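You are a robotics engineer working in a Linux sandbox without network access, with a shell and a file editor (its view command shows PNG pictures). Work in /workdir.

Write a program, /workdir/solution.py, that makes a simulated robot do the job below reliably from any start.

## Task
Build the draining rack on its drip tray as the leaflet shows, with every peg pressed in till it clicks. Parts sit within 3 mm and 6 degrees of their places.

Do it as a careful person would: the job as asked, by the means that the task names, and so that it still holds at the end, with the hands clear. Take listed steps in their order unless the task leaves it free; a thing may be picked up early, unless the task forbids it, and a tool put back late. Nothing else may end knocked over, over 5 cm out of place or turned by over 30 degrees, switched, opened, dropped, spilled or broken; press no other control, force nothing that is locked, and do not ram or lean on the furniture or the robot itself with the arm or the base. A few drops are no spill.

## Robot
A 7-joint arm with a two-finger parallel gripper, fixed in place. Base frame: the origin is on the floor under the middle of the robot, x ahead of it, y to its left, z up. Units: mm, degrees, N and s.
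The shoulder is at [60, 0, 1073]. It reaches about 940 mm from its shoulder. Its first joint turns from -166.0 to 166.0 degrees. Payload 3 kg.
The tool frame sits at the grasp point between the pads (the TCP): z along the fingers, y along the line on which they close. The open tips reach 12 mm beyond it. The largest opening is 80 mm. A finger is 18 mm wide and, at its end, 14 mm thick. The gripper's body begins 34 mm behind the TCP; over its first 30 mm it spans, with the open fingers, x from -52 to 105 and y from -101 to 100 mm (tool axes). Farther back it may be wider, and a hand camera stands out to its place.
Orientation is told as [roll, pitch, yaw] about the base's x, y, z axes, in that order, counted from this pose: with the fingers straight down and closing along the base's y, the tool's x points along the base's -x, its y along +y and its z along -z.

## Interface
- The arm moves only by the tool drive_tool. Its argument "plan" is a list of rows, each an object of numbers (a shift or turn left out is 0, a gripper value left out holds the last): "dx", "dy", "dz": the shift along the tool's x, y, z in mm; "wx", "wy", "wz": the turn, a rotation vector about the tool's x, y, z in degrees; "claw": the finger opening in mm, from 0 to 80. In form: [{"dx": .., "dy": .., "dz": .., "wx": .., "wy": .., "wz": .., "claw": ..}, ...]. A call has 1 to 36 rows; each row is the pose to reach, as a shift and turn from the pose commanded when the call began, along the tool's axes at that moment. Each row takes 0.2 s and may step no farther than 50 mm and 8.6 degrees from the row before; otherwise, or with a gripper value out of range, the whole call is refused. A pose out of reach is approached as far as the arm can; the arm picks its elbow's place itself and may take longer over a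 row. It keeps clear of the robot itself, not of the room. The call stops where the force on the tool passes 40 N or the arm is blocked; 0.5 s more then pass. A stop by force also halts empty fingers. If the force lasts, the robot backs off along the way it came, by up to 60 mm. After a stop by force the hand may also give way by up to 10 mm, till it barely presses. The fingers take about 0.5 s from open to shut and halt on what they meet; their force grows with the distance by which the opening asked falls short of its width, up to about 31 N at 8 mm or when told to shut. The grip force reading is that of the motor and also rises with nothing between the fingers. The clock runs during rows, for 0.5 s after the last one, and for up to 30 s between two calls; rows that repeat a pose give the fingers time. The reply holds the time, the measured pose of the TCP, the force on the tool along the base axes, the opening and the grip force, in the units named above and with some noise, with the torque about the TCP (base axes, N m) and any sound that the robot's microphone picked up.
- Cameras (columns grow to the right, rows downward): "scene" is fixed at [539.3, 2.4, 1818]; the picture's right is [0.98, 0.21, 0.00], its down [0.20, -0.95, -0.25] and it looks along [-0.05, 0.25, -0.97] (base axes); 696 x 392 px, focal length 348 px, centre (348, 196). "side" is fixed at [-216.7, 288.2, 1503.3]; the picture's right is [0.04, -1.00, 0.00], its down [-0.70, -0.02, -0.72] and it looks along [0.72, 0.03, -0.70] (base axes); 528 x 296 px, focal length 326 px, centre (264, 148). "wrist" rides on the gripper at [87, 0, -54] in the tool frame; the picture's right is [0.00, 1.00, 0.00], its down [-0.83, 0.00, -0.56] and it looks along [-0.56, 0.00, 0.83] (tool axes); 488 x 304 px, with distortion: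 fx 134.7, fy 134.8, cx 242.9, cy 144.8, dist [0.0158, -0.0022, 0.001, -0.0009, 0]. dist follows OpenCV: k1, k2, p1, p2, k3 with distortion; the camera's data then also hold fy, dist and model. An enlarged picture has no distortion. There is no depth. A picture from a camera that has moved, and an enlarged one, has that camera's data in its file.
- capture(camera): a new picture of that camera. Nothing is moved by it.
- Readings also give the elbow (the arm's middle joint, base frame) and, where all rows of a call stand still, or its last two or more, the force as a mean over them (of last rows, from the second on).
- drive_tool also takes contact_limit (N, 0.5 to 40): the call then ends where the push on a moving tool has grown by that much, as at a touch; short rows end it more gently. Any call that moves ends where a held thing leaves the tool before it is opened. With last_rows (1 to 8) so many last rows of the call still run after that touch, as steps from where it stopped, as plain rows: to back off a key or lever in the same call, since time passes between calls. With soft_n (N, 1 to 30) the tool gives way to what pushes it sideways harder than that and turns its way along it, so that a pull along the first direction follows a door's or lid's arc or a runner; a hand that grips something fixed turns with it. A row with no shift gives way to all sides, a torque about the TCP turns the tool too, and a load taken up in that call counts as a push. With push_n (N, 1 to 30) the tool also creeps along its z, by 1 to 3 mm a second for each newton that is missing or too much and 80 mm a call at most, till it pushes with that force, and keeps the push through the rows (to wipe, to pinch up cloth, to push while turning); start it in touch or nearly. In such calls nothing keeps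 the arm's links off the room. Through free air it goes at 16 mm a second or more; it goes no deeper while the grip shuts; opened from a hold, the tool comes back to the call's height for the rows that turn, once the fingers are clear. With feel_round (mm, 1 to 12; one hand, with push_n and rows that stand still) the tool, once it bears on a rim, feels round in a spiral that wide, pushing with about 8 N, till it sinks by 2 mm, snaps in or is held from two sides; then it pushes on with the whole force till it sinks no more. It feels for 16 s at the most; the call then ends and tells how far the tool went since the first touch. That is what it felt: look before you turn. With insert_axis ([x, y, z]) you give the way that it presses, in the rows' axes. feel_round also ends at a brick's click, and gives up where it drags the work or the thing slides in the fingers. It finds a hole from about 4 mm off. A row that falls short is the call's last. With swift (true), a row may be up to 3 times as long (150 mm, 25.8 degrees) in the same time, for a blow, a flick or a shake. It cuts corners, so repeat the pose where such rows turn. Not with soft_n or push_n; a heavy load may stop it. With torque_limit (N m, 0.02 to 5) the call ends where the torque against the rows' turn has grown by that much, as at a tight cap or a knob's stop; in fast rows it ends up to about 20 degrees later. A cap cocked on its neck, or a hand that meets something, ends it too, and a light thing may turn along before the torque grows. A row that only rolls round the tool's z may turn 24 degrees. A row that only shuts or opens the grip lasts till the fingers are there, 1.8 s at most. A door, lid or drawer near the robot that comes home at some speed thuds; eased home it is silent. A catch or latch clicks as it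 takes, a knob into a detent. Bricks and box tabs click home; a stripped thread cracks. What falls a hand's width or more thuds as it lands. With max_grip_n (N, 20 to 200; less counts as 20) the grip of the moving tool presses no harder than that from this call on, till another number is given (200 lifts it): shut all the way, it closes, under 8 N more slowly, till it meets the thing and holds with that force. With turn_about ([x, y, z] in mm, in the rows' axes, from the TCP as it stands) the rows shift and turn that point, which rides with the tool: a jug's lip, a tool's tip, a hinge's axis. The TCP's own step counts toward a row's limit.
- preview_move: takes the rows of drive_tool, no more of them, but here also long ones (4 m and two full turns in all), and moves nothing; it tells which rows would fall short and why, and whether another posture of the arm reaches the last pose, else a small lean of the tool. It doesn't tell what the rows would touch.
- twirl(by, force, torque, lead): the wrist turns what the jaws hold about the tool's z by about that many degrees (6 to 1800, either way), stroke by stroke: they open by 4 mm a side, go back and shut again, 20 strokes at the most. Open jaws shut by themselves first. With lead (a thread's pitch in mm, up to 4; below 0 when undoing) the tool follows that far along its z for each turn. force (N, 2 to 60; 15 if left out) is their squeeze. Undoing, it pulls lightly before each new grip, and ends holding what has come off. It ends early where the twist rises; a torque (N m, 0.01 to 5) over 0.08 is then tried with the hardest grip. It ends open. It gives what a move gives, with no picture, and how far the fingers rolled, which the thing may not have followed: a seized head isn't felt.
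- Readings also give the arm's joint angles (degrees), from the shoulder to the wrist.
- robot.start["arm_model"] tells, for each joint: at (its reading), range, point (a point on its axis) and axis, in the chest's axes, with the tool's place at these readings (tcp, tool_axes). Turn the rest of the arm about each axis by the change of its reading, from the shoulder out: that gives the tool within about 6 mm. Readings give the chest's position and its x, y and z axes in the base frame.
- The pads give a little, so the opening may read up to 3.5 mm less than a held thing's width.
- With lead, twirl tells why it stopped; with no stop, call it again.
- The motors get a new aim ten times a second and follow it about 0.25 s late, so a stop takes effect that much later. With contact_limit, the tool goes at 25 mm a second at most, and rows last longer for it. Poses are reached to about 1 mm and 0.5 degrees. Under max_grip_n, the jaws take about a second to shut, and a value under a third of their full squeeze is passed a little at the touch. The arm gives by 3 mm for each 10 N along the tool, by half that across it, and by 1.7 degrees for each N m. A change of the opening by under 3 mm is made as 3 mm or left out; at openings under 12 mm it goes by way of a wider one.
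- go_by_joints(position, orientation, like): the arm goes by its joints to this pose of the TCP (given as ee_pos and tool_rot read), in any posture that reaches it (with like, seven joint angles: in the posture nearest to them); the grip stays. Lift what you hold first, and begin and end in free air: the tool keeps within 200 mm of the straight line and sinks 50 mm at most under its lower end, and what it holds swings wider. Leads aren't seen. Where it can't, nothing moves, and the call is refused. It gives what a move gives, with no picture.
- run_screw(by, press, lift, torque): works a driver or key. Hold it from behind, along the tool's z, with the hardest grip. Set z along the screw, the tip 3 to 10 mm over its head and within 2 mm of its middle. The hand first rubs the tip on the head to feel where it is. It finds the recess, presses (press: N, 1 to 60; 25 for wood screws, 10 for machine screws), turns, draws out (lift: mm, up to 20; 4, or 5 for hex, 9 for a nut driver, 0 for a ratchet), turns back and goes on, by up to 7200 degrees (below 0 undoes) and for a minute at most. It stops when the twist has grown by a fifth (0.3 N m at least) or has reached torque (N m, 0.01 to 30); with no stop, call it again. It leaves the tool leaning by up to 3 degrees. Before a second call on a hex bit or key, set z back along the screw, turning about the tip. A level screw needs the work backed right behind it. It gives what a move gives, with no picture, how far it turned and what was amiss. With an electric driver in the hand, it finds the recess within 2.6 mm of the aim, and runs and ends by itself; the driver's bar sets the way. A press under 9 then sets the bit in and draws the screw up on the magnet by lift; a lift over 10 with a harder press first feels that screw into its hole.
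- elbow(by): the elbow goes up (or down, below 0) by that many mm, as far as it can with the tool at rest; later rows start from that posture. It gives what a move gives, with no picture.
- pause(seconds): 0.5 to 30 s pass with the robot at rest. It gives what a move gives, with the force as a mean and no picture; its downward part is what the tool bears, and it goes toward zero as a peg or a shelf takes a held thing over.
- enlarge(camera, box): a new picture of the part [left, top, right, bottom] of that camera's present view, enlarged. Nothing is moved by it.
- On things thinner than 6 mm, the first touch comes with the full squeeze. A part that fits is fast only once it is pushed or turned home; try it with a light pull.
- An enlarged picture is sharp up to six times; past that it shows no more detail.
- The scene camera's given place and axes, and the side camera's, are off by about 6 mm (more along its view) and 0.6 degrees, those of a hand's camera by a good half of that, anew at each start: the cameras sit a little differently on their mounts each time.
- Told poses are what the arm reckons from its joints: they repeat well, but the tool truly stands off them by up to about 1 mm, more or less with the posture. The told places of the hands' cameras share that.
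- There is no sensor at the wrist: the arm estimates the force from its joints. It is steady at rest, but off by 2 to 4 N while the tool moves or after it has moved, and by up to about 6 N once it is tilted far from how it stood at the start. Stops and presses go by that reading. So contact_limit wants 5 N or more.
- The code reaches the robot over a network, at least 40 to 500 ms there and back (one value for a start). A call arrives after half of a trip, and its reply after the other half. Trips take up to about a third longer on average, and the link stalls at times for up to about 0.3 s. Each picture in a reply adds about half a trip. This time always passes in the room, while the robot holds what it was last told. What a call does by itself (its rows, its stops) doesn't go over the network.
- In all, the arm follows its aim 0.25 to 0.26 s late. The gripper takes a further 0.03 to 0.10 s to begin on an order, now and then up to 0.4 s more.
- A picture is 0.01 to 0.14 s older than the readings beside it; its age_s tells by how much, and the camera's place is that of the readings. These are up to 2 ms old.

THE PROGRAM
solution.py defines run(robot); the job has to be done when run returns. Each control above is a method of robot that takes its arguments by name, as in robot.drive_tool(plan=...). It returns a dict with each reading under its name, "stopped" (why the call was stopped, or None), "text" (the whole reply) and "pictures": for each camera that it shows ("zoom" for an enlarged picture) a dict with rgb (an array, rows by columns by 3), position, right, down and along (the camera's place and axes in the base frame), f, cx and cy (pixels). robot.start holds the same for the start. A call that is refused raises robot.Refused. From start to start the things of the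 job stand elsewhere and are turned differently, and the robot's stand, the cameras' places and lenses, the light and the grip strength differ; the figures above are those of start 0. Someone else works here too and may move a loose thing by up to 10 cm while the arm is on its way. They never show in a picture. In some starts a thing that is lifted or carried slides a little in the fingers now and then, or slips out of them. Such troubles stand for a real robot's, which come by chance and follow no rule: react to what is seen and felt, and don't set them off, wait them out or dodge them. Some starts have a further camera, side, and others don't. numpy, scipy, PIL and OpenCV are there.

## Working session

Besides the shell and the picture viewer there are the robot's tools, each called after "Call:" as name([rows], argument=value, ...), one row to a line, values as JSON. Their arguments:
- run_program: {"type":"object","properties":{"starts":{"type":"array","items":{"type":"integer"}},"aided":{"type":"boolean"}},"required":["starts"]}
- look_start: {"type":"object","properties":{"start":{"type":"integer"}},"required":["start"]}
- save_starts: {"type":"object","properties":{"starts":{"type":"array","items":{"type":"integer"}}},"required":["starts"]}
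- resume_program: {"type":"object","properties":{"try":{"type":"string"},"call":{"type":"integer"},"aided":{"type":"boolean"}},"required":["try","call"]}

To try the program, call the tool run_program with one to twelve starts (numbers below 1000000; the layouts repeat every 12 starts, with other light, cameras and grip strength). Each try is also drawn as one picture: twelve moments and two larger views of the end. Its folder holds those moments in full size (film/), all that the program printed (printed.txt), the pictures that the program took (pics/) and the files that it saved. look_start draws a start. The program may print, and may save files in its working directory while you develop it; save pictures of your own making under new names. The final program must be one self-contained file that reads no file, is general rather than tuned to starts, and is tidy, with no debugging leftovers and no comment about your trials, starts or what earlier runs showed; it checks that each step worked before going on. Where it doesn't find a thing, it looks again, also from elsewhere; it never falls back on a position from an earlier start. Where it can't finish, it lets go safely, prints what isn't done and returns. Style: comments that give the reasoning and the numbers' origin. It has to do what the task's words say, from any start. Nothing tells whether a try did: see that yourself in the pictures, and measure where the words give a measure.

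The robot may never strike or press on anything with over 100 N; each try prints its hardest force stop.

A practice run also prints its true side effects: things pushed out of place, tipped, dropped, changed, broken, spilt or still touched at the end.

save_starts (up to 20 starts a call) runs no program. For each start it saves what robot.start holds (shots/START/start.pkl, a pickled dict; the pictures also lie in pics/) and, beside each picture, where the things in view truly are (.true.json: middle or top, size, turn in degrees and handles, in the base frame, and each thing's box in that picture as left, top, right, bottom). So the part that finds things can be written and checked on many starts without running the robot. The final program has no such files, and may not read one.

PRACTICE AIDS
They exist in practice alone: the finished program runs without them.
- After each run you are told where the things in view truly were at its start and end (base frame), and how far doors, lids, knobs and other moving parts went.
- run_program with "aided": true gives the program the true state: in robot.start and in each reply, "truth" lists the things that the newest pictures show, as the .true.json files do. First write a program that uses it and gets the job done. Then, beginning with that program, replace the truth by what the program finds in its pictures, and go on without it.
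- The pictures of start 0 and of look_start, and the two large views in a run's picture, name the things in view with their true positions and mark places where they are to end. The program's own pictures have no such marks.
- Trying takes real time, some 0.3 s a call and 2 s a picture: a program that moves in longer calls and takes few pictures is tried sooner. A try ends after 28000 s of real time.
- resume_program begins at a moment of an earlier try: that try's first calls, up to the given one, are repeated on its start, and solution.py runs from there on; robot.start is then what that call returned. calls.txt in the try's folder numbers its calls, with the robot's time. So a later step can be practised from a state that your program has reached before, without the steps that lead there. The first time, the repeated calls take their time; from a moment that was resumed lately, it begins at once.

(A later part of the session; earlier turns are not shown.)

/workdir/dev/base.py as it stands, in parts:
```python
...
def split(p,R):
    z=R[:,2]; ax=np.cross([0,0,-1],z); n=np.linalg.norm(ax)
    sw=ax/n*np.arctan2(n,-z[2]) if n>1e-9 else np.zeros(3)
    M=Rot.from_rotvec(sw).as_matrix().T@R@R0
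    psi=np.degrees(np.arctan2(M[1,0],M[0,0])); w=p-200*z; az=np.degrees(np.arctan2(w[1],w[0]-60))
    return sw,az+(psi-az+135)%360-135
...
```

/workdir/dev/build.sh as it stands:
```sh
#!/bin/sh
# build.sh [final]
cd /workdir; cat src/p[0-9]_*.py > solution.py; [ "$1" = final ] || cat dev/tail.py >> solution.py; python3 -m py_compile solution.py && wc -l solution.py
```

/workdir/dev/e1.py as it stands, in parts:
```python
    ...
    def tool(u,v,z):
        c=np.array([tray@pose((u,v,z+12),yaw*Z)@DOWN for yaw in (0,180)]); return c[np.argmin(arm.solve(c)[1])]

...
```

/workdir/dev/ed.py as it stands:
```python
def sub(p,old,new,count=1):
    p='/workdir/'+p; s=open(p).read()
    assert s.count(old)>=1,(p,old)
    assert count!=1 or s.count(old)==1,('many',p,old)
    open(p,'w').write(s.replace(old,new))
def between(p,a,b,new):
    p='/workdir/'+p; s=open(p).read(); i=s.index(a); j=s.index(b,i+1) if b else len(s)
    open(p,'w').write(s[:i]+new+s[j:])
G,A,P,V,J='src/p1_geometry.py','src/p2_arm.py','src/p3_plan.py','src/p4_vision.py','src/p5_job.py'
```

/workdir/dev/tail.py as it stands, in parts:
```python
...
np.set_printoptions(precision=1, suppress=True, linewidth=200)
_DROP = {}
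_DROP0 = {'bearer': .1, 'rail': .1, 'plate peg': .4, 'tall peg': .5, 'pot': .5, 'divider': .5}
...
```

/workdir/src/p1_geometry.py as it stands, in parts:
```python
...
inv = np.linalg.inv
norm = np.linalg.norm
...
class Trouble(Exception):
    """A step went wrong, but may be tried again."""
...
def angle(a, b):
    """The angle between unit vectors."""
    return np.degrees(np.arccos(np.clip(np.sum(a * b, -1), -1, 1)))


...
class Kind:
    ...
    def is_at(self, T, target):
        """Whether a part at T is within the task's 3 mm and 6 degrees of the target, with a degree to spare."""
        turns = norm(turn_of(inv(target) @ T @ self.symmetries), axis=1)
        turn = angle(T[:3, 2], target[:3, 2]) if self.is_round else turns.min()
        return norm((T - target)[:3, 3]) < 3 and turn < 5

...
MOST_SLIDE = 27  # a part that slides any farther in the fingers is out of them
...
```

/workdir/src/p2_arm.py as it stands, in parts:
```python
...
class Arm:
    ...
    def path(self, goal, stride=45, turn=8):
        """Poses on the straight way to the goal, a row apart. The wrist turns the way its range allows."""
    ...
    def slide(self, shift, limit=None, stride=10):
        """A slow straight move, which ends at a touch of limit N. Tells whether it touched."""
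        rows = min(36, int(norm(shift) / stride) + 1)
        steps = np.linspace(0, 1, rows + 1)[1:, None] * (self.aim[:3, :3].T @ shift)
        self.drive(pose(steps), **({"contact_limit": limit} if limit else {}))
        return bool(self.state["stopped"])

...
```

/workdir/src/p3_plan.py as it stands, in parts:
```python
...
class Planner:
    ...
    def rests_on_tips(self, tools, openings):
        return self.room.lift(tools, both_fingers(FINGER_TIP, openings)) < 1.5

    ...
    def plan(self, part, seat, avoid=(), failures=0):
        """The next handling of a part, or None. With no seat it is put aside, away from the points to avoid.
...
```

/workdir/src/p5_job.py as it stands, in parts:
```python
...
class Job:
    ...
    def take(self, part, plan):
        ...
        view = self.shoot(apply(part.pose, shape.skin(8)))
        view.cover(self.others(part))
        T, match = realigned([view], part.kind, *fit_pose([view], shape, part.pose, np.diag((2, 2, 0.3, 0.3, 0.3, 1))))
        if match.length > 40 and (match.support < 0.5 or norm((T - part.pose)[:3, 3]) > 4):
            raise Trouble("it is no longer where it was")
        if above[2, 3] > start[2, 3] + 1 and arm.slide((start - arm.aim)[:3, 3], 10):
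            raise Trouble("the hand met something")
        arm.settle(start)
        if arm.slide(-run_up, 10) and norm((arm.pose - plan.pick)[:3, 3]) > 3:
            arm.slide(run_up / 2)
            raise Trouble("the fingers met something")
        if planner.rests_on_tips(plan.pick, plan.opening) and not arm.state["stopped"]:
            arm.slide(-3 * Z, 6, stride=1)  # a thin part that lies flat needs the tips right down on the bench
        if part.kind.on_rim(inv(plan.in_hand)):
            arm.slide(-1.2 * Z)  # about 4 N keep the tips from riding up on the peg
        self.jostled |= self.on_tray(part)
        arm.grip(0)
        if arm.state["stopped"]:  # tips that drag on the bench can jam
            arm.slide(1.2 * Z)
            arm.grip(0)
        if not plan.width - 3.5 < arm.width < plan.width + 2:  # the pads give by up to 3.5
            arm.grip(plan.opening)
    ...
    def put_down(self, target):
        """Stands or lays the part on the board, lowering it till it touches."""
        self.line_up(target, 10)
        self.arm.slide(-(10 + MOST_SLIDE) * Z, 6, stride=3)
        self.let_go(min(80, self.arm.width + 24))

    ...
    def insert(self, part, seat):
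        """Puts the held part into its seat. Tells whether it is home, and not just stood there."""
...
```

Call:
run_program(starts=[16800,16801,16802,16804,16806,16807,16809,16811], aided=true)

```text
start 16800: the program ran to its end; ended at 1383 s after 1208 calls; force stops 1, the hardest at 40 N; side effects: none; picture: runs/053_start16800/film.png
truly, at the start (base frame, mm): short bearer middle [463.0, 209.0, 758.0], turned -41.0 degrees; short bearer middle [412.0, 467.0, 758.0], turned -129.0 degrees; peg rail middle [332.0, 516.0, 758.0], turned 45.0 degrees; peg rail middle [227.0, 596.0, 740.0], turned 45.0 degrees; cutlery pot middle [573.0, 44.0, 790.0], turned 45.0 degrees; cutlery divider middle [855.0, -1.0, 799.0], turned -140.0 degrees; plate peg middle [643.0, 49.0, 785.0], turned -45.0 degrees; plate peg middle [682.0, 88.0, 785.0], turned -45.0 degrees; plate peg middle [721.0, 127.0, 785.0], turned -45.0 degrees; plate peg middle [760.0, 166.0, 785.0], turned -45.0 degrees; plate peg middle [679.0, 14.0, 785.0], turned -45.0 degrees; plate peg middle [718.0, 53.0, 785.0], turned -45.0 degrees; plate peg middle [757.0, 92.0, 785.0], turned -45.0 degrees; plate peg middle [796.0, 131.0, 785.0], turned -45.0 degrees; tall glass peg middle [799.0, 205.0, 810.0], turned -45.0 degrees; tall glass peg middle [834.0, 170.0, 810.0], turned -45.0 degrees
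truly, at the end (base frame, mm): short bearer middle [599.0, 270.0, 765.0], turned 45.0 degrees; short bearer middle [469.0, 400.0, 765.0], turned -135.0 degrees; peg rail middle [564.0, 365.0, 777.0], turned -45.0 degrees; peg rail middle [504.0, 305.0, 777.0], turned -45.0 degrees; cutlery pot middle [687.0, 246.0, 797.0], turned 69.0 degrees; cutlery divider middle [687.0, 245.0, 810.0], turned -135.0 degrees; plate peg middle [519.0, 409.0, 815.0], turned -3.0 degrees; plate peg middle [579.0, 350.0, 816.0], turned 53.0 degrees; plate peg middle [460.0, 350.0, 815.0], turned -27.0 degrees; plate peg middle [519.0, 291.0, 815.0], turned 20.0 degrees; plate peg middle [549.0, 380.0, 815.0], turned -75.0 degrees; plate peg middle [609.0, 321.0, 815.0], turned -92.0 degrees; plate peg middle [490.0, 320.0, 816.0], turned -81.0 degrees; plate peg middle [549.0, 261.0, 815.0], turned 87.0 degrees; tall glass peg middle [601.0, 191.0, 817.0], turned -139.0 degrees; tall glass peg middle [635.0, 157.0, 817.0], turned -150.0 degrees
plate peg: it slipped out of the fingers
plate peg: it slipped out of the fingers
plate peg: it slipped out of the fingers
plate peg: it slipped out of the fingers
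plate peg: it did not click
tall peg: it slipped out of the fingers
tall peg: it slipped out of the fingers
The rack is built, and every peg has clicked.

start 16801: the program ran to its end; ended at 831 s after 718 calls; force stops 0; side effects: none; picture: runs/053_start16801/film.png
truly, at the start (base frame, mm): short bearer middle [325.0, 566.0, 758.0], turned 45.0 degrees; short bearer middle [286.0, 605.0, 758.0], turned 45.0 degrees; peg rail middle [262.0, 658.0, 758.0], turned 45.0 degrees; peg rail middle [145.0, 665.0, 758.0], turned -107.0 degrees; cutlery pot middle [873.0, 253.0, 790.0], turned 102.0 degrees; cutlery divider middle [711.0, 166.0, 799.0], turned 122.0 degrees; plate peg middle [573.0, 191.0, 785.0], turned -45.0 degrees; plate peg middle [612.0, 230.0, 785.0], turned -45.0 degrees; plate peg middle [651.0, 269.0, 785.0], turned -45.0 degrees; plate peg middle [689.0, 308.0, 785.0], turned -45.0 degrees; plate peg middle [608.0, 156.0, 785.0], turned -45.0 degrees; plate peg middle [647.0, 194.0, 785.0], turned -45.0 degrees; plate peg middle [686.0, 233.0, 785.0], turned -45.0 degrees; plate peg middle [725.0, 272.0, 785.0], turned -45.0 degrees; tall glass peg middle [728.0, 346.0, 810.0], turned -45.0 degrees; tall glass peg middle [764.0, 311.0, 810.0], turned -45.0 degrees
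truly, at the end (base frame, mm): short bearer middle [398.0, 543.0, 765.0], turned 45.0 degrees; short bearer middle [529.0, 413.0, 765.0], turned 45.0 degrees; peg rail middle [493.0, 507.0, 777.0], turned 135.0 degrees; peg rail middle [433.0, 448.0, 777.0], turned -45.0 degrees; cutlery pot middle [617.0, 388.0, 797.0], turned 100.0 degrees; cutlery divider middle [616.0, 387.0, 810.0], turned 136.0 degrees; plate peg middle [448.0, 552.0, 815.0], turned -6.0 degrees; plate peg middle [508.0, 493.0, 815.0], turned 6.0 degrees; plate peg middle [389.0, 493.0, 815.0], turned 6.0 degrees; plate peg middle [448.0, 434.0, 815.0], turned 30.0 degrees; plate peg middle [478.0, 522.0, 815.0], turned -66.0 degrees; plate peg middle [537.0, 463.0, 815.0], turned 12.0 degrees; plate peg middle [418.0, 463.0, 815.0], turned 63.0 degrees; plate peg middle [478.0, 404.0, 815.0], turned -6.0 degrees; tall glass peg middle [530.0, 333.0, 817.0], turned -27.0 degrees; tall glass peg middle [565.0, 299.0, 817.0], turned -30.0 degrees
plate peg: it slipped out of the fingers
plate peg: it slipped out of the fingers
tall peg: it slipped out of the fingers
The rack is built, and every peg has clicked.

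start 16802: the program ran to its end; ended at 1719 s after 1398 calls; force stops 0; side effects: none; picture: runs/053_start16802/film.png
truly, at the start (base frame, mm): short bearer middle [396.0, 566.0, 758.0], turned 45.0 degrees; short bearer middle [357.0, 605.0, 758.0], turned 45.0 degrees; peg rail middle [332.0, 658.0, 758.0], turned 45.0 degrees; peg rail middle [233.0, 692.0, 758.0], turned -113.0 degrees; cutlery pot middle [938.0, 231.0, 790.0], turned 151.0 degrees; cutlery divider middle [797.0, 64.0, 799.0], turned -60.0 degrees; plate peg middle [643.0, 191.0, 785.0], turned -45.0 degrees; plate peg middle [682.0, 230.0, 785.0], turned -45.0 degrees; plate peg middle [721.0, 269.0, 785.0], turned -45.0 degrees; plate peg middle [760.0, 308.0, 785.0], turned -45.0 degrees; plate peg middle [679.0, 156.0, 785.0], turned -45.0 degrees; plate peg middle [718.0, 194.0, 785.0], turned -45.0 degrees; plate peg middle [757.0, 233.0, 785.0], turned -45.0 degrees; plate peg middle [796.0, 272.0, 785.0], turned -45.0 degrees; tall glass peg middle [799.0, 346.0, 810.0], turned -45.0 degrees; tall glass peg middle [834.0, 311.0, 810.0], turned -45.0 degrees
truly, at the end (base frame, mm): short bearer middle [468.0, 542.0, 765.0], turned 45.0 degrees; short bearer middle [598.0, 412.0, 765.0], turned 45.0 degrees; peg rail middle [562.0, 507.0, 777.0], turned 135.0 degrees; peg rail middle [503.0, 447.0, 777.0], turned -45.0 degrees; cutlery pot middle [687.0, 386.0, 797.0], turned -147.0 degrees; cutlery divider middle [686.0, 386.0, 810.0], turned -44.0 degrees; plate peg middle [518.0, 551.0, 815.0], turned -19.0 degrees; plate peg middle [548.0, 403.0, 815.0], turned 81.0 degrees; plate peg middle [607.0, 462.0, 815.0], turned 7.0 degrees; plate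 peg middle [488.0, 462.0, 815.0], turned 20.0 degrees; plate peg middle [548.0, 522.0, 815.0], turned -41.0 degrees; plate peg middle [577.0, 492.0, 815.0], turned -91.0 degrees; plate peg middle [458.0, 492.0, 815.0], turned -32.0 degrees; plate peg middle [518.0, 432.0, 815.0], turned -68.0 degrees; tall glass peg middle [601.0, 332.0, 817.0], turned -61.0 degrees; tall glass peg middle [635.0, 298.0, 817.0], turned -57.0 degrees
plate peg: it slipped out of the fingers
plate peg: it slipped out of the fingers
plate peg: it was not found
plate peg: it slipped out of the fingers
rail: it is no longer where it was
plate peg: it slipped out of the fingers
plate peg: it slipped out of the fingers
plate peg: it slipped out of the fingers
tall peg: it slipped out of the fingers
tall peg: it slipped out of the fingers
The rack is built, and every peg has clicked.

start 16804: the program ran to its end; ended at 1440 s after 1096 calls; force stops 2, the hardest at 40 N; side effects: none; picture: runs/053_start16804/film.png
truly, at the start (base frame, mm): short bearer middle [356.0, 687.0, 758.0], turned 50.0 degrees; short bearer middle [359.0, 470.0, 758.0], turned 42.0 degrees; peg rail middle [368.0, 552.0, 758.0], turned 45.0 degrees; peg rail middle [329.0, 590.0, 758.0], turned 45.0 degrees; cutlery pot middle [947.0, 103.0, 790.0], turned 141.0 degrees; cutlery divider middle [863.0, 75.0, 799.0], turned -102.0 degrees; plate peg middle [679.0, 85.0, 785.0], turned -45.0 degrees; plate peg middle [718.0, 124.0, 785.0], turned -45.0 degrees; plate peg middle [757.0, 163.0, 785.0], turned -45.0 degrees; plate peg middle [796.0, 202.0, 785.0], turned -45.0 degrees; plate peg middle [714.0, 49.0, 785.0], turned -45.0 degrees; plate peg middle [753.0, 88.0, 785.0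], turned -45.0 degrees; plate peg middle [792.0, 127.0, 785.0], turned -45.0 degrees; plate peg middle [831.0, 166.0, 785.0], turned -45.0 degrees; tall glass peg middle [834.0, 240.0, 810.0], turned -45.0 degrees; tall glass peg middle [870.0, 205.0, 810.0], turned -45.0 degrees
truly, at the end (base frame, mm): short bearer middle [504.0, 437.0, 765.0], turned 45.0 degrees; short bearer middle [635.0, 307.0, 765.0], turned 45.0 degrees; peg rail middle [599.0, 402.0, 777.0], turned -45.0 degrees; peg rail middle [540.0, 343.0, 777.0], turned -45.0 degrees; cutlery pot middle [724.0, 280.0, 797.0], turned 74.0 degrees; cutlery divider middle [723.0, 279.0, 810.0], turned -45.0 degrees; plate peg middle [555.0, 447.0, 815.0], turned -6.0 degrees; plate peg middle [614.0, 388.0, 815.0], turned 69.0 degrees; plate peg middle [495.0, 388.0, 815.0], turned 23.0 degrees; plate peg middle [555.0, 328.0, 815.0], turned -100.0 degrees; plate peg middle [584.0, 417.0, 815.0], turned -119.0 degrees; plate peg middle [644.0, 358.0, 815.0], turned -50.0 degrees; plate peg middle [525.0, 358.0, 815.0], turned -94.0 degrees; plate peg middle [584.0, 299.0, 815.0], turned -133.0 degrees; tall glass peg middle [636.0, 227.0, 818.0], turned -176.0 degrees; tall glass peg middle [671.0, 193.0, 817.0], turned -44.0 degrees
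plate peg: it slipped out of the fingers
plate peg: it slipped out of the fingers
plate peg: it slipped out of the fingers
plate peg: it slipped out of the fingers
divider: it slipped out of the fingers
tall peg: it slipped out of the fingers
tall peg: it slipped out of the fingers
The rack is built, and every peg has clicked.

start 16806: the program ran to its end; ended at 1412 s after 1089 calls; force stops 0; side effects: none; picture: runs/053_start16806/film.png
truly, at the start (base frame, mm): short bearer middle [391.0, 323.0, 758.0], turned -39.0 degrees; short bearer middle [357.0, 534.0, 758.0], turned 45.0 degrees; peg rail middle [332.0, 587.0, 758.0], turned 45.0 degrees; peg rail middle [262.0, 619.0, 758.0], turned 65.0 degrees; cutlery pot middle [921.0, 120.0, 790.0], turned -43.0 degrees; cutlery divider middle [739.0, -28.0, 799.0], turned 57.0 degrees; plate peg middle [643.0, 120.0, 785.0], turned -45.0 degrees; plate peg middle [682.0, 159.0, 785.0], turned -45.0 degrees; plate peg middle [721.0, 198.0, 785.0], turned -45.0 degrees; plate peg middle [760.0, 237.0, 785.0], turned -45.0 degrees; plate peg middle [679.0, 85.0, 785.0], turned -45.0 degrees; plate peg middle [718.0, 124.0, 785.0], turned -45.0 degrees; plate peg middle [757.0, 163.0, 785.0], turned -45.0 degrees; plate peg middle [796.0, 202.0, 785.0], turned -45.0 degrees; tall glass peg middle [799.0, 276.0, 810.0], turned -45.0 degrees; tall glass peg middle [834.0, 240.0, 810.0], turned -45.0 degrees
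truly, at the end (base frame, mm): short bearer middle [600.0, 342.0, 765.0], turned 45.0 degrees; short bearer middle [470.0, 472.0, 765.0], turned 45.0 degrees; peg rail middle [565.0, 437.0, 777.0], turned -45.0 degrees; peg rail middle [506.0, 377.0, 777.0], turned -45.0 degrees; cutlery pot middle [688.0, 316.0, 797.0], turned 10.0 degrees; cutlery divider middle [688.0, 315.0, 810.0], turned 45.0 degrees; plate peg middle [520.0, 481.0, 815.0], turned -3.0 degrees; plate peg middle [580.0, 422.0, 815.0], turned 16.0 degrees; plate peg middle [461.0, 421.0, 815.0], turned 153.0 degrees; plate peg middle [491.0, 392.0, 815.0], turned -34.0 degrees; plate peg middle [550.0, 451.0, 815.0], turned -69.0 degrees; plate peg middle [609.0, 392.0, 815.0], turned -90.0 degrees; plate peg middle [550.0, 332.0, 816.0], turned 146.0 degrees; plate peg middle [521.0, 362.0, 815.0], turned -19.0 degrees; tall glass peg middle [602.0, 262.0, 817.0], turned 4.0 degrees; tall glass peg middle [636.0, 228.0, 817.0], turned 173.0 degrees
plate peg: it slipped out of the fingers
plate peg: it slipped out of the fingers
plate peg: it slipped out of the fingers
plate peg: it slipped out of the fingers
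plate peg: it slipped out of the fingers
plate peg: it slipped out of the fingers
plate peg: it slipped out of the fingers
tall peg: it slipped out of the fingers
tall peg: it slipped out of the fingers
The rack is built, and every peg has clicked.

start 16807: the program ran to its end; ended at 1225 s after 782 calls; force stops 0; side effects: none; picture: runs/053_start16807/film.png
truly, at the start (base frame, mm): short bearer middle [351.0, 293.0, 758.0], turned 140.0 degrees; short bearer middle [244.0, 518.0, 758.0], turned -129.0 degrees; peg rail middle [234.0, 581.0, 758.0], turned 45.0 degrees; peg rail middle [169.0, 673.0, 752.0], turned -145.0 degrees; cutlery pot middle [827.0, 116.0, 790.0], turned -165.0 degrees; cutlery divider middle [666.0, 13.0, 799.0], turned 83.0 degrees; plate peg middle [573.0, 120.0, 785.0], turned -45.0 degrees; plate peg middle [612.0, 159.0, 785.0], turned -45.0 degrees; plate peg middle [651.0, 198.0, 785.0], turned -45.0 degrees; plate peg middle [689.0, 237.0, 785.0], turned -45.0 degrees; plate peg middle [608.0, 85.0, 785.0], turned -45.0 degrees; plate peg middle [647.0, 124.0, 785.0], turned -45.0 degrees; plate peg middle [686.0, 163.0, 785.0], turned -45.0 degrees; plate peg middle [725.0, 202.0, 785.0], turned -45.0 degrees; tall glass peg middle [728.0, 276.0, 810.0], turned -45.0 degrees; tall glass peg middle [764.0, 240.0, 810.0], turned -45.0 degrees
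truly, at the end (base frame, mm): short bearer middle [529.0, 342.0, 765.0], turned -135.0 degrees; short bearer middle [399.0, 472.0, 765.0], turned -135.0 degrees; peg rail middle [493.0, 437.0, 777.0], turned 135.0 degrees; peg rail middle [434.0, 377.0, 777.0], turned -45.0 degrees; cutlery pot middle [617.0, 316.0, 797.0], turned -158.0 degrees; cutlery divider middle [617.0, 315.0, 810.0], turned 130.0 degrees; plate peg middle [449.0, 481.0, 815.0], turned -13.0 degrees; plate peg middle [508.0, 422.0, 815.0], turned 14.0 degrees; plate peg middle [390.0, 422.0, 815.0], turned 40.0 degrees; plate peg middle [449.0, 363.0, 815.0], turned 56.0 degrees; plate peg middle [478.0, 452.0, 815.0], turned -26.0 degrees; plate peg middle [538.0, 392.0, 815.0], turned -101.0 degrees; plate peg middle [419.0, 392.0, 815.0], turned 30.0 degrees; plate peg middle [479.0, 333.0, 815.0], turned -135.0 degrees; tall glass peg middle [530.0, 262.0, 817.0], turned 15.0 degrees; tall glass peg middle [565.0, 228.0, 817.0], turned -64.0 degrees
bearer: it slipped out of the fingers
rail: it slipped out of the fingers
rail: it slipped out of the fingers
plate peg: it slipped out of the fingers
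plate peg: it slipped out of the fingers
tall peg: it slipped out of the fingers
tall peg: it slipped out of the fingers
The rack is built, and every peg has clicked.

start 16809: the program ran to its end; ended at 1107 s after 871 calls; force stops 1, the hardest at 40 N; side effects: none; picture: runs/053_start16809/film.png
truly, at the start (base frame, mm): short bearer middle [395.0, 313.0, 758.0], turned -42.0 degrees; short bearer middle [237.0, 558.0, 758.0], turned 51.0 degrees; peg rail middle [368.0, 552.0, 758.0], turned 45.0 degrees; peg rail middle [329.0, 590.0, 758.0], turned 45.0 degrees; cutlery pot middle [932.0, 62.0, 790.0], turned 120.0 degrees; cutlery divider middle [738.0, -1.0, 799.0], turned -154.0 degrees; plate peg middle [679.0, 85.0, 785.0], turned -45.0 degrees; plate peg middle [718.0, 124.0, 785.0], turned -45.0 degrees; plate peg middle [757.0, 163.0, 785.0], turned -45.0 degrees; plate peg middle [796.0, 202.0, 785.0], turned -45.0 degrees; plate peg middle [714.0, 49.0, 785.0], turned -45.0 degrees; plate peg middle [753.0, 88.0, 785.0], turned -45.0 degrees; plate peg middle [792.0, 127.0, 785.0], turned -45.0 degrees; plate peg middle [831.0, 166.0, 785.0], turned -45.0 degrees; tall glass peg middle [834.0, 240.0, 810.0], turned -45.0 degrees; tall glass peg middle [870.0, 205.0, 810.0], turned -45.0 degrees
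truly, at the end (base frame, mm): short bearer middle [635.0, 305.0, 765.0], turned 45.0 degrees; short bearer middle [505.0, 436.0, 765.0], turned 45.0 degrees; peg rail middle [600.0, 400.0, 777.0], turned -45.0 degrees; peg rail middle [540.0, 340.0, 777.0], turned -45.0 degrees; cutlery pot middle [723.0, 280.0, 797.0], turned 172.0 degrees; cutlery divider middle [722.0, 280.0, 810.0], turned -135.0 degrees; plate peg middle [555.0, 445.0, 815.0], turned 6.0 degrees; plate peg middle [614.0, 385.0, 815.0], turned -26.0 degrees; plate peg middle [496.0, 385.0, 815.0], turned -13.0 degrees; plate peg middle [555.0, 325.0, 815.0], turned -45.0 degrees; plate peg middle [585.0, 415.0, 815.0], turned -124.0 degrees; plate peg middle [644.0, 355.0, 815.0], turned -96.0 degrees; plate peg middle [525.0, 355.0, 815.0], turned -79.0 degrees; plate peg middle [584.0, 296.0, 815.0], turned -13.0 degrees; tall glass peg middle [637.0, 226.0, 817.0], turned -31.0 degrees; tall glass peg middle [671.0, 191.0, 817.0], turned 59.0 degrees
bearer: it is no longer where it was
plate peg: it slipped out of the fingers
plate peg: it slipped out of the fingers
tall peg: it slipped out of the fingers
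tall peg: it slipped out of the fingers
The rack is built, and every peg has clicked.

start 16811: the program ran to its end; ended at 2437 s after 1677 calls; force stops 0; side effects: rack post0 on the floor; picture: runs/053_start16811/film.png
truly, at the start (base frame, mm): short bearer middle [327.0, 269.0, 758.0], turned -56.0 degrees; short bearer middle [295.0, 409.0, 758.0], turned -133.0 degrees; peg rail middle [297.0, 481.0, 758.0], turned 45.0 degrees; peg rail middle [190.0, 537.0, 756.0], turned 77.0 degrees; cutlery pot middle [702.0, -122.0, 790.0], turned 165.0 degrees; cutlery divider middle [769.0, -30.0, 799.0], turned -18.0 degrees; plate peg middle [608.0, 14.0, 785.0], turned -45.0 degrees; plate peg middle [647.0, 53.0, 785.0], turned -45.0 degrees; plate peg middle [686.0, 92.0, 785.0], turned -45.0 degrees; plate peg middle [725.0, 131.0, 785.0], turned -45.0 degrees; plate peg middle [643.0, -21.0, 785.0], turned -45.0 degrees; plate peg middle [682.0, 18.0, 785.0], turned -45.0 degrees; plate peg middle [721.0, 57.0, 785.0], turned -45.0 degrees; plate peg middle [760.0, 95.0, 785.0], turned -45.0 degrees; tall glass peg middle [764.0, 170.0, 810.0], turned -45.0 degrees; tall glass peg middle [799.0, 134.0, 810.0], turned -45.0 degrees
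truly, at the end (base frame, mm): short bearer middle [564.0, 236.0, 765.0], turned -135.0 degrees; short bearer middle [434.0, 366.0, 765.0], turned -135.0 degrees; peg rail middle [529.0, 330.0, 777.0], turned -45.0 degrees; peg rail middle [469.0, 272.0, 777.0], turned -45.0 degrees; cutlery pot middle [652.0, 210.0, 797.0], turned -167.0 degrees; cutlery divider middle [651.0, 210.0, 810.0], turned -45.0 degrees; plate peg middle [484.0, 375.0, 815.0], turned 94.0 degrees; plate peg middle [544.0, 316.0, 815.0], turned 114.0 degrees; plate peg middle [424.0, 317.0, 815.0], turned 155.0 degrees; plate peg middle [484.0, 257.0, 815.0], turned 48.0 degrees; plate peg middle [514.0, 345.0, 815.0], turned -43.0 degrees; plate peg middle [573.0, 286.0, 815.0], turned -32.0 degrees; plate peg middle [454.0, 287.0, 815.0], turned 39.0 degrees; plate peg middle [513.0, 228.0, 815.0], turned -7.0 degrees; tall glass peg middle [599.0, -111.0, 8.0], turned 13.0 degrees; tall glass peg middle [565.0, 156.0, 817.0], turned -89.0 degrees
plate peg: it slipped out of the fingers
plate peg: it slipped out of the fingers
plate peg: it slipped out of the fingers
plate peg: it slipped out of the fingers
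tall peg: it slipped out of the fingers
tall peg: it slipped out of the fingers
tall peg: it was not found
tall peg: it was not found
tall peg: it was not found
tall peg: it was not found
tall peg: it was not found
tall peg: it was not found
Stopped: a tall peg could not be brought to its place
Not in place: 1 x tall peg
```

```bash
cd /workdir; grep -B4 -A2 -iE "force on the tool|passed|40 N|stopped" runs/053_start1680[049]/log.txt | cut -d/ -f2- | sed 's/053_start//; s/log.txt//' | cut -c1-210 | head -44; echo; grep -E "divider|hold" runs/053_start16807/log.txt | grep -E "divider|yaw" | cut -c1-200; sed -n '/^def measure_hold/,/^def measure_miss/p;/^def freedom/,/^def fit_pose/p' src/p4_vision.py
```

```text
16800/-732   851   see rail True [ -0.  -42.1  25. ] up[-0.0, 0.0, 1.0] s0.95 d0.91 n1728 c0.73 ERR[ 1.1 -0.  -0.9] tilt 0/0 v074_rail
16800/-732   851 BRING plate peg seat 11
16800/-736   855   see plate peg True [-343.6  -50.3   -1. ] up[-1.0, 0.0, 0.0] s0.99 d0.97 n283 c0.79 ERR[ 0.4  0.1 -0.8] tilt 90/90 v075_platepeg
16800/-737   855 PLAN plate peg lean 30>60 grip [ 2.5 -9.3 30. ] open 36 FINAL [ 63.  -42.1  63. ] up[0.0, 0.0, 1.0]
16800/:743   866        ['contact_limit'] z 760.3 F [0.9, 1.9, 0.3] w 35.6 ['stopped in row 4: the force on the tool passed its limit at 40 N (the readings are from after the stop); the c']
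16800/-745   870   CARRY False []
16800/-750   881   hold d [ 0.5 -0.3  0.2] [-0.   0.1  0. ] s0.89 d0.89 fits1 n 109 w 10.6 ERR[ 1.1  0.8 -0.3] tilt 0/0 EXP[1.  1.  0.2] tilt 0/0 v076_hold
--
16804/-415   562   see rail True [-0.6 43.1 25. ] up[-0.0, 0.01, 1.0] s0.94 d0.90 n1662 c0.76 ERR[-0.2  1.3 -1.6] tilt 0/0 v047_rail
16804/-419   568   see plate peg True [ 437.8 -140.2   -1. ] up[-1.0, -0.0, -0.0] s0.98 d0.95 n293 c0.82 ERR[ 0.5  1.  -1.6] tilt 90/90 v048_platepeg
16804/-424   572   see pot True [455.8  77.8  38. ] up[-0.0, -0.0, 1.0] s0.88 d0.88 n700 c0.62 ERR[-1.   0.9 -1.6] tilt 0/0 v049_pot
16804/-424   572 PLAN plate peg lean 30>60 grip [ 9.6  0.  15. ] open 36 FINAL [20.4 43.1 63. ] up[0.0, 0.0, 1.0]
16804/:429   579        ['contact_limit'] z 758.7 F [-0.1, 1.5, -1.2] w 35.6 ['stopped in row 3: the force on the tool passed its limit at 40 N (the readings are from after the stop); the c']
16804/-435   593   CARRY True [73, 69, 75, 99, 123, 127, 127, 127, 103, 84, 85, 86, 94, 91, 95, 96, 111, 123, 124, 124, 124, 123]
16804/-436   593   hold d [ 1.2 -0.  -0.6] [-0.1  0.9 -0.1] s0.94 d0.92 fits1 n 163 w 10.8 ERR[-0.7  0.7  0.4] tilt 1/0 EXP[-0.7  0.6 -0.9] tilt 0/0 v050_hold
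--
16804/-592   778 PLAN plate peg lean 0>0 grip [-6.7  0.   0. ] open 36 VIA [-330. -125.   -1.] up[-1.0, 0.0, 0.0]
16804/-599   790        ['contact_limit'] z 763.2 F [-0.2, 0.8, 0.2] w 36.3 ['TOUCH']
16804/-605   802   CARRY True [99, 99, 99, 99, 99, 99, 99, 119, 131, 131, 131, 131, 119, 95, 91, 115, 115, 116, 116, 92, 68, 44]
16804/-606   802   hold d [-0.2  0.1 -0.9] [ 0.   0.7 -0. ] s0.88 d0.83 fits1 n 130 w 10.8 ERR[ 1.   0.5 -1.9] tilt 89/89 EXP[ 0.8  0.4 -2.9] tilt 90/89 v068_hold
16804/:608   803        ['contact_limit'] z 756.2 F [-0.9, 0.2, -1.0] w 10.8 ['stopped in row 5: the force on the tool passed its limit at 40 N (the readings are from after the stop); the c']
16804/-615   814   TRAY [0. 0. 0.] ['0.95'] v069_tray
16804/-619   818   see rail True [ -0.4 -40.9  25. ] up[-0.0, 0.0, 1.0] s0.91 d0.84 n1630 c0.75 ERR[ 0.3  1.  -1.6] tilt 0/0 v070_rail
--
16804/-799  1048   see pot True [173.1  44.8  45. ] up[0.0, 0.01, 1.0] s0.86 d0.87 n968 c0.70 ERR[-0.6  1.3 -1.6] tilt 1/0 v086_pot
16804/-799  1048 BRING divider seat 13
16804/-803  1052   see divider True [416.5  -0.7  47. ] up[0.0, 0.0, 1.0] s0.89 d0.89 n357 c0.84 ERR[-0.4  1.4 -1.6] tilt 0/0 yaw 32.8/33 v087_divider
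16804/-804  1052 PLAN divider lean 10>10 grip [ 0.  0. 47.] open 38 FINAL [173.1  44.8  58. ] up[0.0, 0.0, 1.0]
16804/:814  1064        [] z 891.4 F [0.1, 1.4, -2.5] w 0.0 ['stopped in row 6: the held thing left the tool; the commanded pose is now the measured one']
16804/-814  1066 TROUBLE ('it slipped out of the fingers',) [313.8  19.  141. ] up[-0.16, -0.0, -0.99] [18.8, 45.4, -8.3, 80.4, 8.0, 45.7, -3.5] ['0.78']
16804/-819  1069   see divider False [319.3  16.6  65.2] up[0.01, -0.1, 0.99] s0.33 d0.33 n394 c0.18 ERR[-94.7  58.6  51.6] tilt 6/95 yaw -36.2/10 v088_divider
--
16809/-472   604 DROP plate peg 0.0
16809/-472   609 TROUBLE ('it slipped out of the fingers',) [109.5 -28.9 120. ] up[-0.17, -0.0, -0.99] [10.0, 27.7, 15.1, 115.0, 1.8, 32.1, -55.6] ['0.85']
16809/-477   614   TRAY [-0.  0.  0.] ['0.88'] v043_tray
16809/-481   618   see rail True [  1.4 -41.6  25. ] up[0.0, 0.0, 1.0] s0.87 d0.83 n1682 c0.71 ERR[-0.  -0.8 -0.7] tilt 0/0 v044_rail
16809/:485   621   see plate peg False [114.3  -9.5  40. ] up[0.0, 0.0, 1.0] s0.34 d0.40 n200 c0.24 ERR[-40.3  41.3  -0.7] tilt 0/0 v045_platepeg
16809/-489   626 cands plate peg [('0.21', [172, -9, 39]), ('0.21', [172, -9, 37]), ('0.21', [172, -9, 39]), ('0.18', [192, 10, 13])]
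16809/-489   626 cands plate peg [('0.21', [172, -9, 39]), ('0.21', [172, -9, 37]), ('0.21', [172, -9, 39]), ('0.18', [192, 10, 13])]
--
16809/-807  1026   see divider True [172.7  43.5  58. ] up[-0.0, -0.0, 1.0] s0.91 d0.93 n354 c0.74 ERR[-0.6 -0.2 -0.7] tilt 0/0 yaw -0.1/0 v077_divider
16809/-807  1026 BRING tall peg seat 15
16809/-811  1031   see tall peg True [386.9 -95.3   0.6] up[-1.0, 0.0, 0.02] s0.95 d0.85 n399 c0.85 ERR[-0.4  0.3 -0.2] tilt 89/89 v078_tallpeg
16809/-812  1031 PLAN tall peg lean 44>45 grip [-0. -7. 50.] open 41 FINAL [198. -55.  65.] up[0.0, 0.0, 1.0]

 36    59 cands divider [('0.69', [422, -135, 47]), ('0.41', [406, -136, 51]), ('0.32', [455, -136, 13]), ('0.29', [433, -135, 17])]
 40    67   see divider True [ 422.3 -135.6   47. ] up[0.0, 0.0, 1.0] s0.90 d0.90 n369 c0.86 ERR[-0.  -0.8 -0.2] tilt 0/0 yaw 38.7/38 v002_divider
588   933 BRING divider seat 13
592   938   see divider True [ 422.4 -135.3   47.2] up[0.01, 0.0, 1.0] s0.96 d0.95 n368 c0.86 ERR[ 0.3 -0.8 -0. ] tilt 0/0 yaw 38.6/38 v055_divider
593   938 PLAN divider lean 0>0 grip [-0. -0. 47.] open 38 FINAL [172.8  45.2  58. ] up[0.0, 0.0, 1.0]
605   959   hold d [-0.1 -0.2  0.1] [-0.  -0.1  0.1] s0.72 d0.78 fits1 n 135 w 12.8 ERR[0.1 0.3 0.4] tilt 0/0 yaw -0.1/-5 EXP[-0.1  0.3  0.5] tilt 0/0 yaw 0.0/-5 v056_hold
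614   975   see divider True [173.2  43.9  58. ] up[-0.0, -0.0, 1.0] s0.91 d0.93 n355 c0.74 ERR[-0.7  0.2 -0.2] tilt 0/0 yaw -4.6/-5 v057_divider
781  1222   see divider True [173.3  44.   58. ] up[-0.0, -0.0, 1.0] s0.92 d0.93 n353 c0.75 ERR[-0.6  0.1 -0.2] tilt 0/0 yaw -4.7/-5 v076_divider
def freedom(T, shifts, turns):
    """Six steps for nudged(): these shifts along T's axes and these turns about them."""
    return block_diag(T[:3, :3].T * np.array(shifts)[:, None], T[:3, :3].T * np.array(turns)[:, None])


def looseness(kind, T, size):
    """Steps that each move the part's outline by about size; a long part slides more easily lengthwise."""
    half = np.vstack(kind.shape.pieces).max(0)
    radii = np.sqrt(np.sum(half ** 2) - half ** 2)
    return freedom(T, size * np.maximum(1, half / 35), np.minimum(2 * size, np.degrees(size / radii)))


def fit_pose(views, shape, guess, steps, reaches=(4, 2.5, 1.5, 1)):
def measure_hold(view, kind, expected):
    """The pose of a part in the fingers, where it can only slide and turn flat between the pads."""
    x, y, z = view.tool[:3, :3].T
    lever = np.cross(np.radians(y), (expected - view.tool)[:3, 3])
    slips = np.array([np.r_[x, 0, 0, 0], np.r_[z, 0, 0, 0], np.r_[lever, y]])
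    play = np.array([np.r_[0.5 * y, 0, 0, 0], np.r_[0, 0, 0, 0.3 * x], np.r_[0, 0, 0, 0.3 * z],
                     np.r_[0, 0, 0, expected[:3, 2] * (kind is DIVIDER)]])
    down = -(x[2] * slips[0] + z[2] * slips[1])

    def best_of(starts, freedom):
        fits = [fit_pose([view], kind.shape, nudged(expected, start), np.vstack([freedom, play]), (3, 2, 1.5, 1))
                for start in starts]
        scores = [match.detail - start.any() * (0.05 if match.quality > 0.7 else 0.2)
                  - norm(turn_of(T @ inv(expected))) / 100 for start, (T, match) in zip(starts, fits)]
        return max(scores), fits[np.argmax(scores)]

    # Sliding straight down is by far the likeliest. One picture can be read in several ways, so a part
    # that has slid, and still more one that has turned, must fit clearly better. Pegs are too light to turn.
    score, best = best_of(np.outer(range(0, MOST_SLIDE + 1, 3), down), np.vstack([0.5 * slips, 0.7 * down]))
    if score < 0.65 and not kind.clicks:
        others = []
        for turn in range(-66, 67, 6):  # what hangs from the very tips may swing far
            moves = np.array(list(itertools.product(range(-15, 16, 3), range(-6, 31, 3), [0]))) @ slips
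            swung = view.tool @ about(Y, turn) @ inv(view.tool) @ expected
            tries = nudged(swung, moves)
            scores = contrast([view], kind.shape, tries[len(tries) // 2], tries, 2)
            others += [(scores[k], tries[k]) for k in np.argsort(-scores)[:2]]
        fits = [fit_pose([view], kind.shape, T, np.vstack([2 * slips, play]), (3, 2, 1.5, 1))
                for _, T in sorted(others, key=lambda item: -item[0])[:20]]
        other = max(fits, key=lambda item: item[1].detail * (item[1].length > 100))
        if other[1].detail > max(score + 0.15, 0.7):
            best = other
    T, match = realigned([view], kind, *best)
    if kind.is_bar:  # the pads centre it to 0.5 mm, which is better than the picture tells
        T = pose(y * (y @ (expected - T)[:3, 3])) @ T
    return T, match


def measure_miss(view, kind, held, seat):
```

```bash
cd /workdir/dev; cat > /tmp/t.py <<'E'
import sys; sys.path.insert(0,'/workdir/dev')
from lib import *
rows=[]
for f in sorted(glob.glob('/workdir/runs/0[345][0-9]_start*/dump.pkl')):
    if int(f.split('/')[3][:3])<36: continue
    D=pickle.load(open(f,'rb')); tools={c:T for c,p,T,w in D['views']}
    for r in D['rec']:
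        if r['what']=='hold' and r['kind']=='divider' and r['truth'] and r['truth'][0]['tilt']<3:
            G=r['guess']; tool=tools[r['calls'][0]]; y=inv(G)[:3,:3]@tool[:3,1]
            spin=np.degrees(np.arctan2(y[1],y[0]))%90
            e=(r['truth'][0]['yaw']-np.degrees(np.arctan2(G[1,0],G[0,0]))+45)%90-45
            rows.append((round(spin)%90,round(angle(tool[:3,2],-Z)),round(e,1),f.split('/')[3]))
import collections
d=collections.defaultdict(list)
for s,l,e,n in rows: d[s].append(f'{e}({l})')
for s in sorted(d): print(s,' '.join(d[s]))
E
python3 /tmp/t.py
```

```text
0 0.3(0) -0.4(0) 0.5(0) -0.3(0) 0.3(10) -0.3(0) -0.7(0) -0.3(0) 0.4(10) -0.0(0) -0.7(0) -0.8(0) -0.0(0) -4.4(0) 0.1(0) -0.2(0) 0.2(10) -0.1(0) 0.2(0) 0.5(0) -5.0(0)
30 0.0(0)
45 0.5(40) 0.1(50) 0.0(0) -0.1(0) 0.3(40) 0.1(40) 0.1(40) 0.3(40) -0.0(10) 0.2(50) -0.6(0) -0.2(10) 0.1(50) -0.1(0)
60 -0.0(0) -0.1(10) 0.2(0) 0.4(0) -0.1(10) 0.7(0) 1.0(0) -0.2(0) 0.2(10) 0.0(0) 0.1(0) -0.0(0) 0.8(0) 0.0(0) 0.8(0) -0.0(0) 0.3(0) 0.6(0) -0.9(0) 1.0(0) 0.3(0)
75 -3.0(0) 0.0(0) -0.1(0) -0.1(0) -0.1(0) 0.0(0) -0.0(0) 0.1(0) 0.1(0) -0.2(0) -0.0(0) 0.1(0) 0.7(0) -0.2(0) -0.1(0) 0.0(0) 0.1(0) -0.2(0) 0.1(0) -0.1(0) -0.3(0) -0.1(0) -0.1(0) 0.9(0) 1.0(0)
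```

```bash
cd /workdir/dev; python3 - <<'E'
from ed import *
sub(G,"of the target, with a degree to spare.","of the target, with 2 degrees to spare.")
sub(G,"< 3 and turn < 5","< 3 and turn < 4")
sub(J,'''        if arm.slide(-run_up, 10) and norm((arm.pose - plan.pick)[:3, 3]) > 3:
            arm.slide(run_up / 2)
            raise Trouble("the fingers met something")
        if planner.rests_on_tips(plan.pick, plan.opening) and not arm.state["stopped"]:
            arm.slide(-3 * Z, 6, stride=1)  # a thin part that lies flat needs the tips right down on the bench
''','''        # A thin part that lies flat needs the tips right down on the bench; that is hard, so they creep at the end.
        creep = 3 * Z * planner.rests_on_tips(plan.pick, plan.opening)
        if arm.slide(creep - run_up, 10) and norm((arm.pose - plan.pick)[:3, 3] - creep) > 3:
            arm.slide(run_up / 2)
            raise Trouble("the fingers met something")
        if creep.any() and not arm.state["stopped"]:
            arm.slide(-2 * creep, 6, stride=1)
''')
sub(J,"self.arm.slide(-(10 + MOST_SLIDE) * Z, 6, stride=3)","self.arm.slide(-(10 + MOST_SLIDE) * Z, 6, stride=1.2)")
E
cd ..; grep -B13 -A9 "did not click" runs/053_start16800/log.txt | cut -c1-175; echo; grep -A8 "PLAN tall peg.*FINAL \[150" runs/053_start16804/log.txt | tail -9 | cut -c1-150; grep -c "heard: snap" runs/053_start168*/log.txt; grep -A3 "passed its limit" runs/053_start16809/log.txt | cut -c1-130
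```

```text
590   680        [] z 818.8 F [7.9, 2.7, 6.9] w 11.0 []
591   681        [] z 816.8 F [8.2, 3.3, 6.1] w 11.0 []
592   682        [] z 814.9 F [6.8, 3.1, 10.1] w 11.0 []
593   683        [] z 813.4 F [8.1, 4.1, 9.7] w 11.0 []
594   684        [] z 811.3 F [8.2, 5.3, 10.0] w 11.0 []
595   684        [] z 809.7 F [7.6, 4.1, 12.7] w 11.0 []
596   685        [] z 808.5 F [8.7, 2.5, 16.5] w 11.0 []
597   686        [] z 808.0 F [8.5, 3.7, 20.4] w 11.0 []
598   686        [] z 807.7 F [8.3, 3.2, 23.9] w 11.0 []
599   687        [] z 806.6 F [10.4, 3.0, 27.0] w 11.0 []
600   688   hold d [ 0.  -0.2 -0.2] [-0.1  0.  -0. ] s0.60 d0.59 fits1 n 156 w 11.0 ERR[  7.1 -21.4  12.2] tilt 1/45 EXP[  6.9 -21.5  12. ] tilt 1/45 v055_hold
600   688   MISS foot-hole [-0.1  4.4] d0.56 ERR[  7.2 -21.8  45.6] tilt 1/45 v056_miss
601   688        [] z 807.6 F [13.4, 4.8, 13.6] w 11.0 []
603   692 TROUBLE ('it did not click',) [ 61.2 -43.9  78.4] up[0.0, 0.01, -1.0] [-1.4, 27.3, 28.4, 125.2, -23.7, 33.4, -60.3] ['0.57']
606   696   SQUARE [ -3.  13.  22. 120.  -6.  48.  -0.] [ 18.  12.   0. 120.   0.  48.  -5.] None
609   700   TRAY [-0.  0.  0.] ['0.94'] v057_tray
613   702   see rail True [ -1.2 -42.6  25. ] up[-0.0, 0.0, 1.0] s0.93 d0.89 n1664 c0.70 ERR[ 0.9 -0.5 -0.8] tilt 0/0 v058_rail
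617   706   see plate peg False [ 75.3 -28.3  41.7] up[0.22, -0.05, 0.97] s0.53 d0.53 n184 c0.29 ERR[-11.9 -28.6  20.9] tilt 13/67 v059_platepeg
621   710 cands plate peg [('0.20', [63, -1, 27]), ('0.19', [64, -1, 23]), ('0.15', [77, -25, 35]), ('0.15', [54, 5, 32])]
621   710 cands plate peg [('0.25', [63, 2, 21]), ('0.23', [62, 4, 22]), ('0.21', [64, 0, 22]), ('0.21', [64, 1, 21])]
625   715   see plate peg True [63.8  2.  19.3] up[-0.92, 0.08, 0.39] s0.91 d0.88 n258 c0.63 ERR[ 1.5  1.  -1.5] tilt 67/67 v060_platepeg
628   718   END? 0.14 v061_end
632   722   END? -0.43 v062_end

1005  1328 PLAN tall peg lean 44>45 grip [-0. -7. 50.] open 41 FINAL [150. -55.  65.] up[0.0, 0.0, 1.0]
1013  1342        ['contact_limit'] z 758.8 F [-1.5, 0.6, -1.4] w 40.9 ['TOUCH']
1015  1347   CARRY False []
1020  1358   hold d [-0.2  0.5  0. ] [-0.1 -0.1  0.1] s0.85 d0.71 fits1 n 140 w 15.8 ERR[ 0.   1.6 -2.1] tilt 0/0 EXP[ 0.3  1.1 -2.2] tilt 0/0 v107_ho
1030  1366        [] z 869.7 F [-2.5, 1.8, 9.0] w 15.8 []
1031  1367        [] z 865.9 F [-2.3, 1.8, 5.8] w 15.8 ['heard: snap']
1033  1371 BRING tall peg seat 15
1036  1375   SQUARE [-15.  37.  74. 117. -42.  59.  22.] [ 10.  17.  44. 119. -15.  50.   5.] None
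1039  1378   SQUARE [ 19.  17.  46. 119. -16.  50.  17.] [ 52.  12.  12. 120.  -4.  48.   8.] None
runs/053_start16800/log.txt:10
runs/053_start16801/log.txt:10
runs/053_start16802/log.txt:10
runs/053_start16804/log.txt:10
runs/053_start16806/log.txt:10
runs/053_start16807/log.txt:10
runs/053_start16809/log.txt:10
runs/053_start16811/log.txt:9
821  1045        [] z 759.0 F [0.9, 2.5, -1.5] w 27.9 ['stopped in row 1: the force on the tool passed its limit at 40 N (the read
828  1060   CARRY True [55, 56, 58, 59, 60, 62, 65, 69, 72, 77, 81, 86, 89, 101, 111, 116, 121, 126, 131, 136, 140, 145, 149, 152,
829  1060   hold d [-0.1  0.2  0. ] [-0. -0.  0.] s0.33 d0.30 fits1 n 142 w 15.7 ERR[ 0.2 -0.4 -0.7] tilt 0/2 EXP[ 0.3 -0.6 -0.7] 
838  1068        [] z 871.9 F [1.1, 2.2, 6.1] w 15.7 []
```

```bash
cd /workdir; dev/build.sh final; cp solution.py bak/final_054.py; awk 'length>120' solution.py | wc -l; python3 -m pyflakes solution.py 2>&1 | head -3; dev/build.sh; sed -i "s/^_DROP = {}$/_DROP = {'bearer': .2, 'rail': .2, 'plate peg': .15, 'tall peg': .4, 'pot': .8, 'divider': .8, 'rows': 16, 'seed': 2}/" solution.py
```

```text
2163 solution.py
0
python3.13: No module named pyflakes
2313 solution.py
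```

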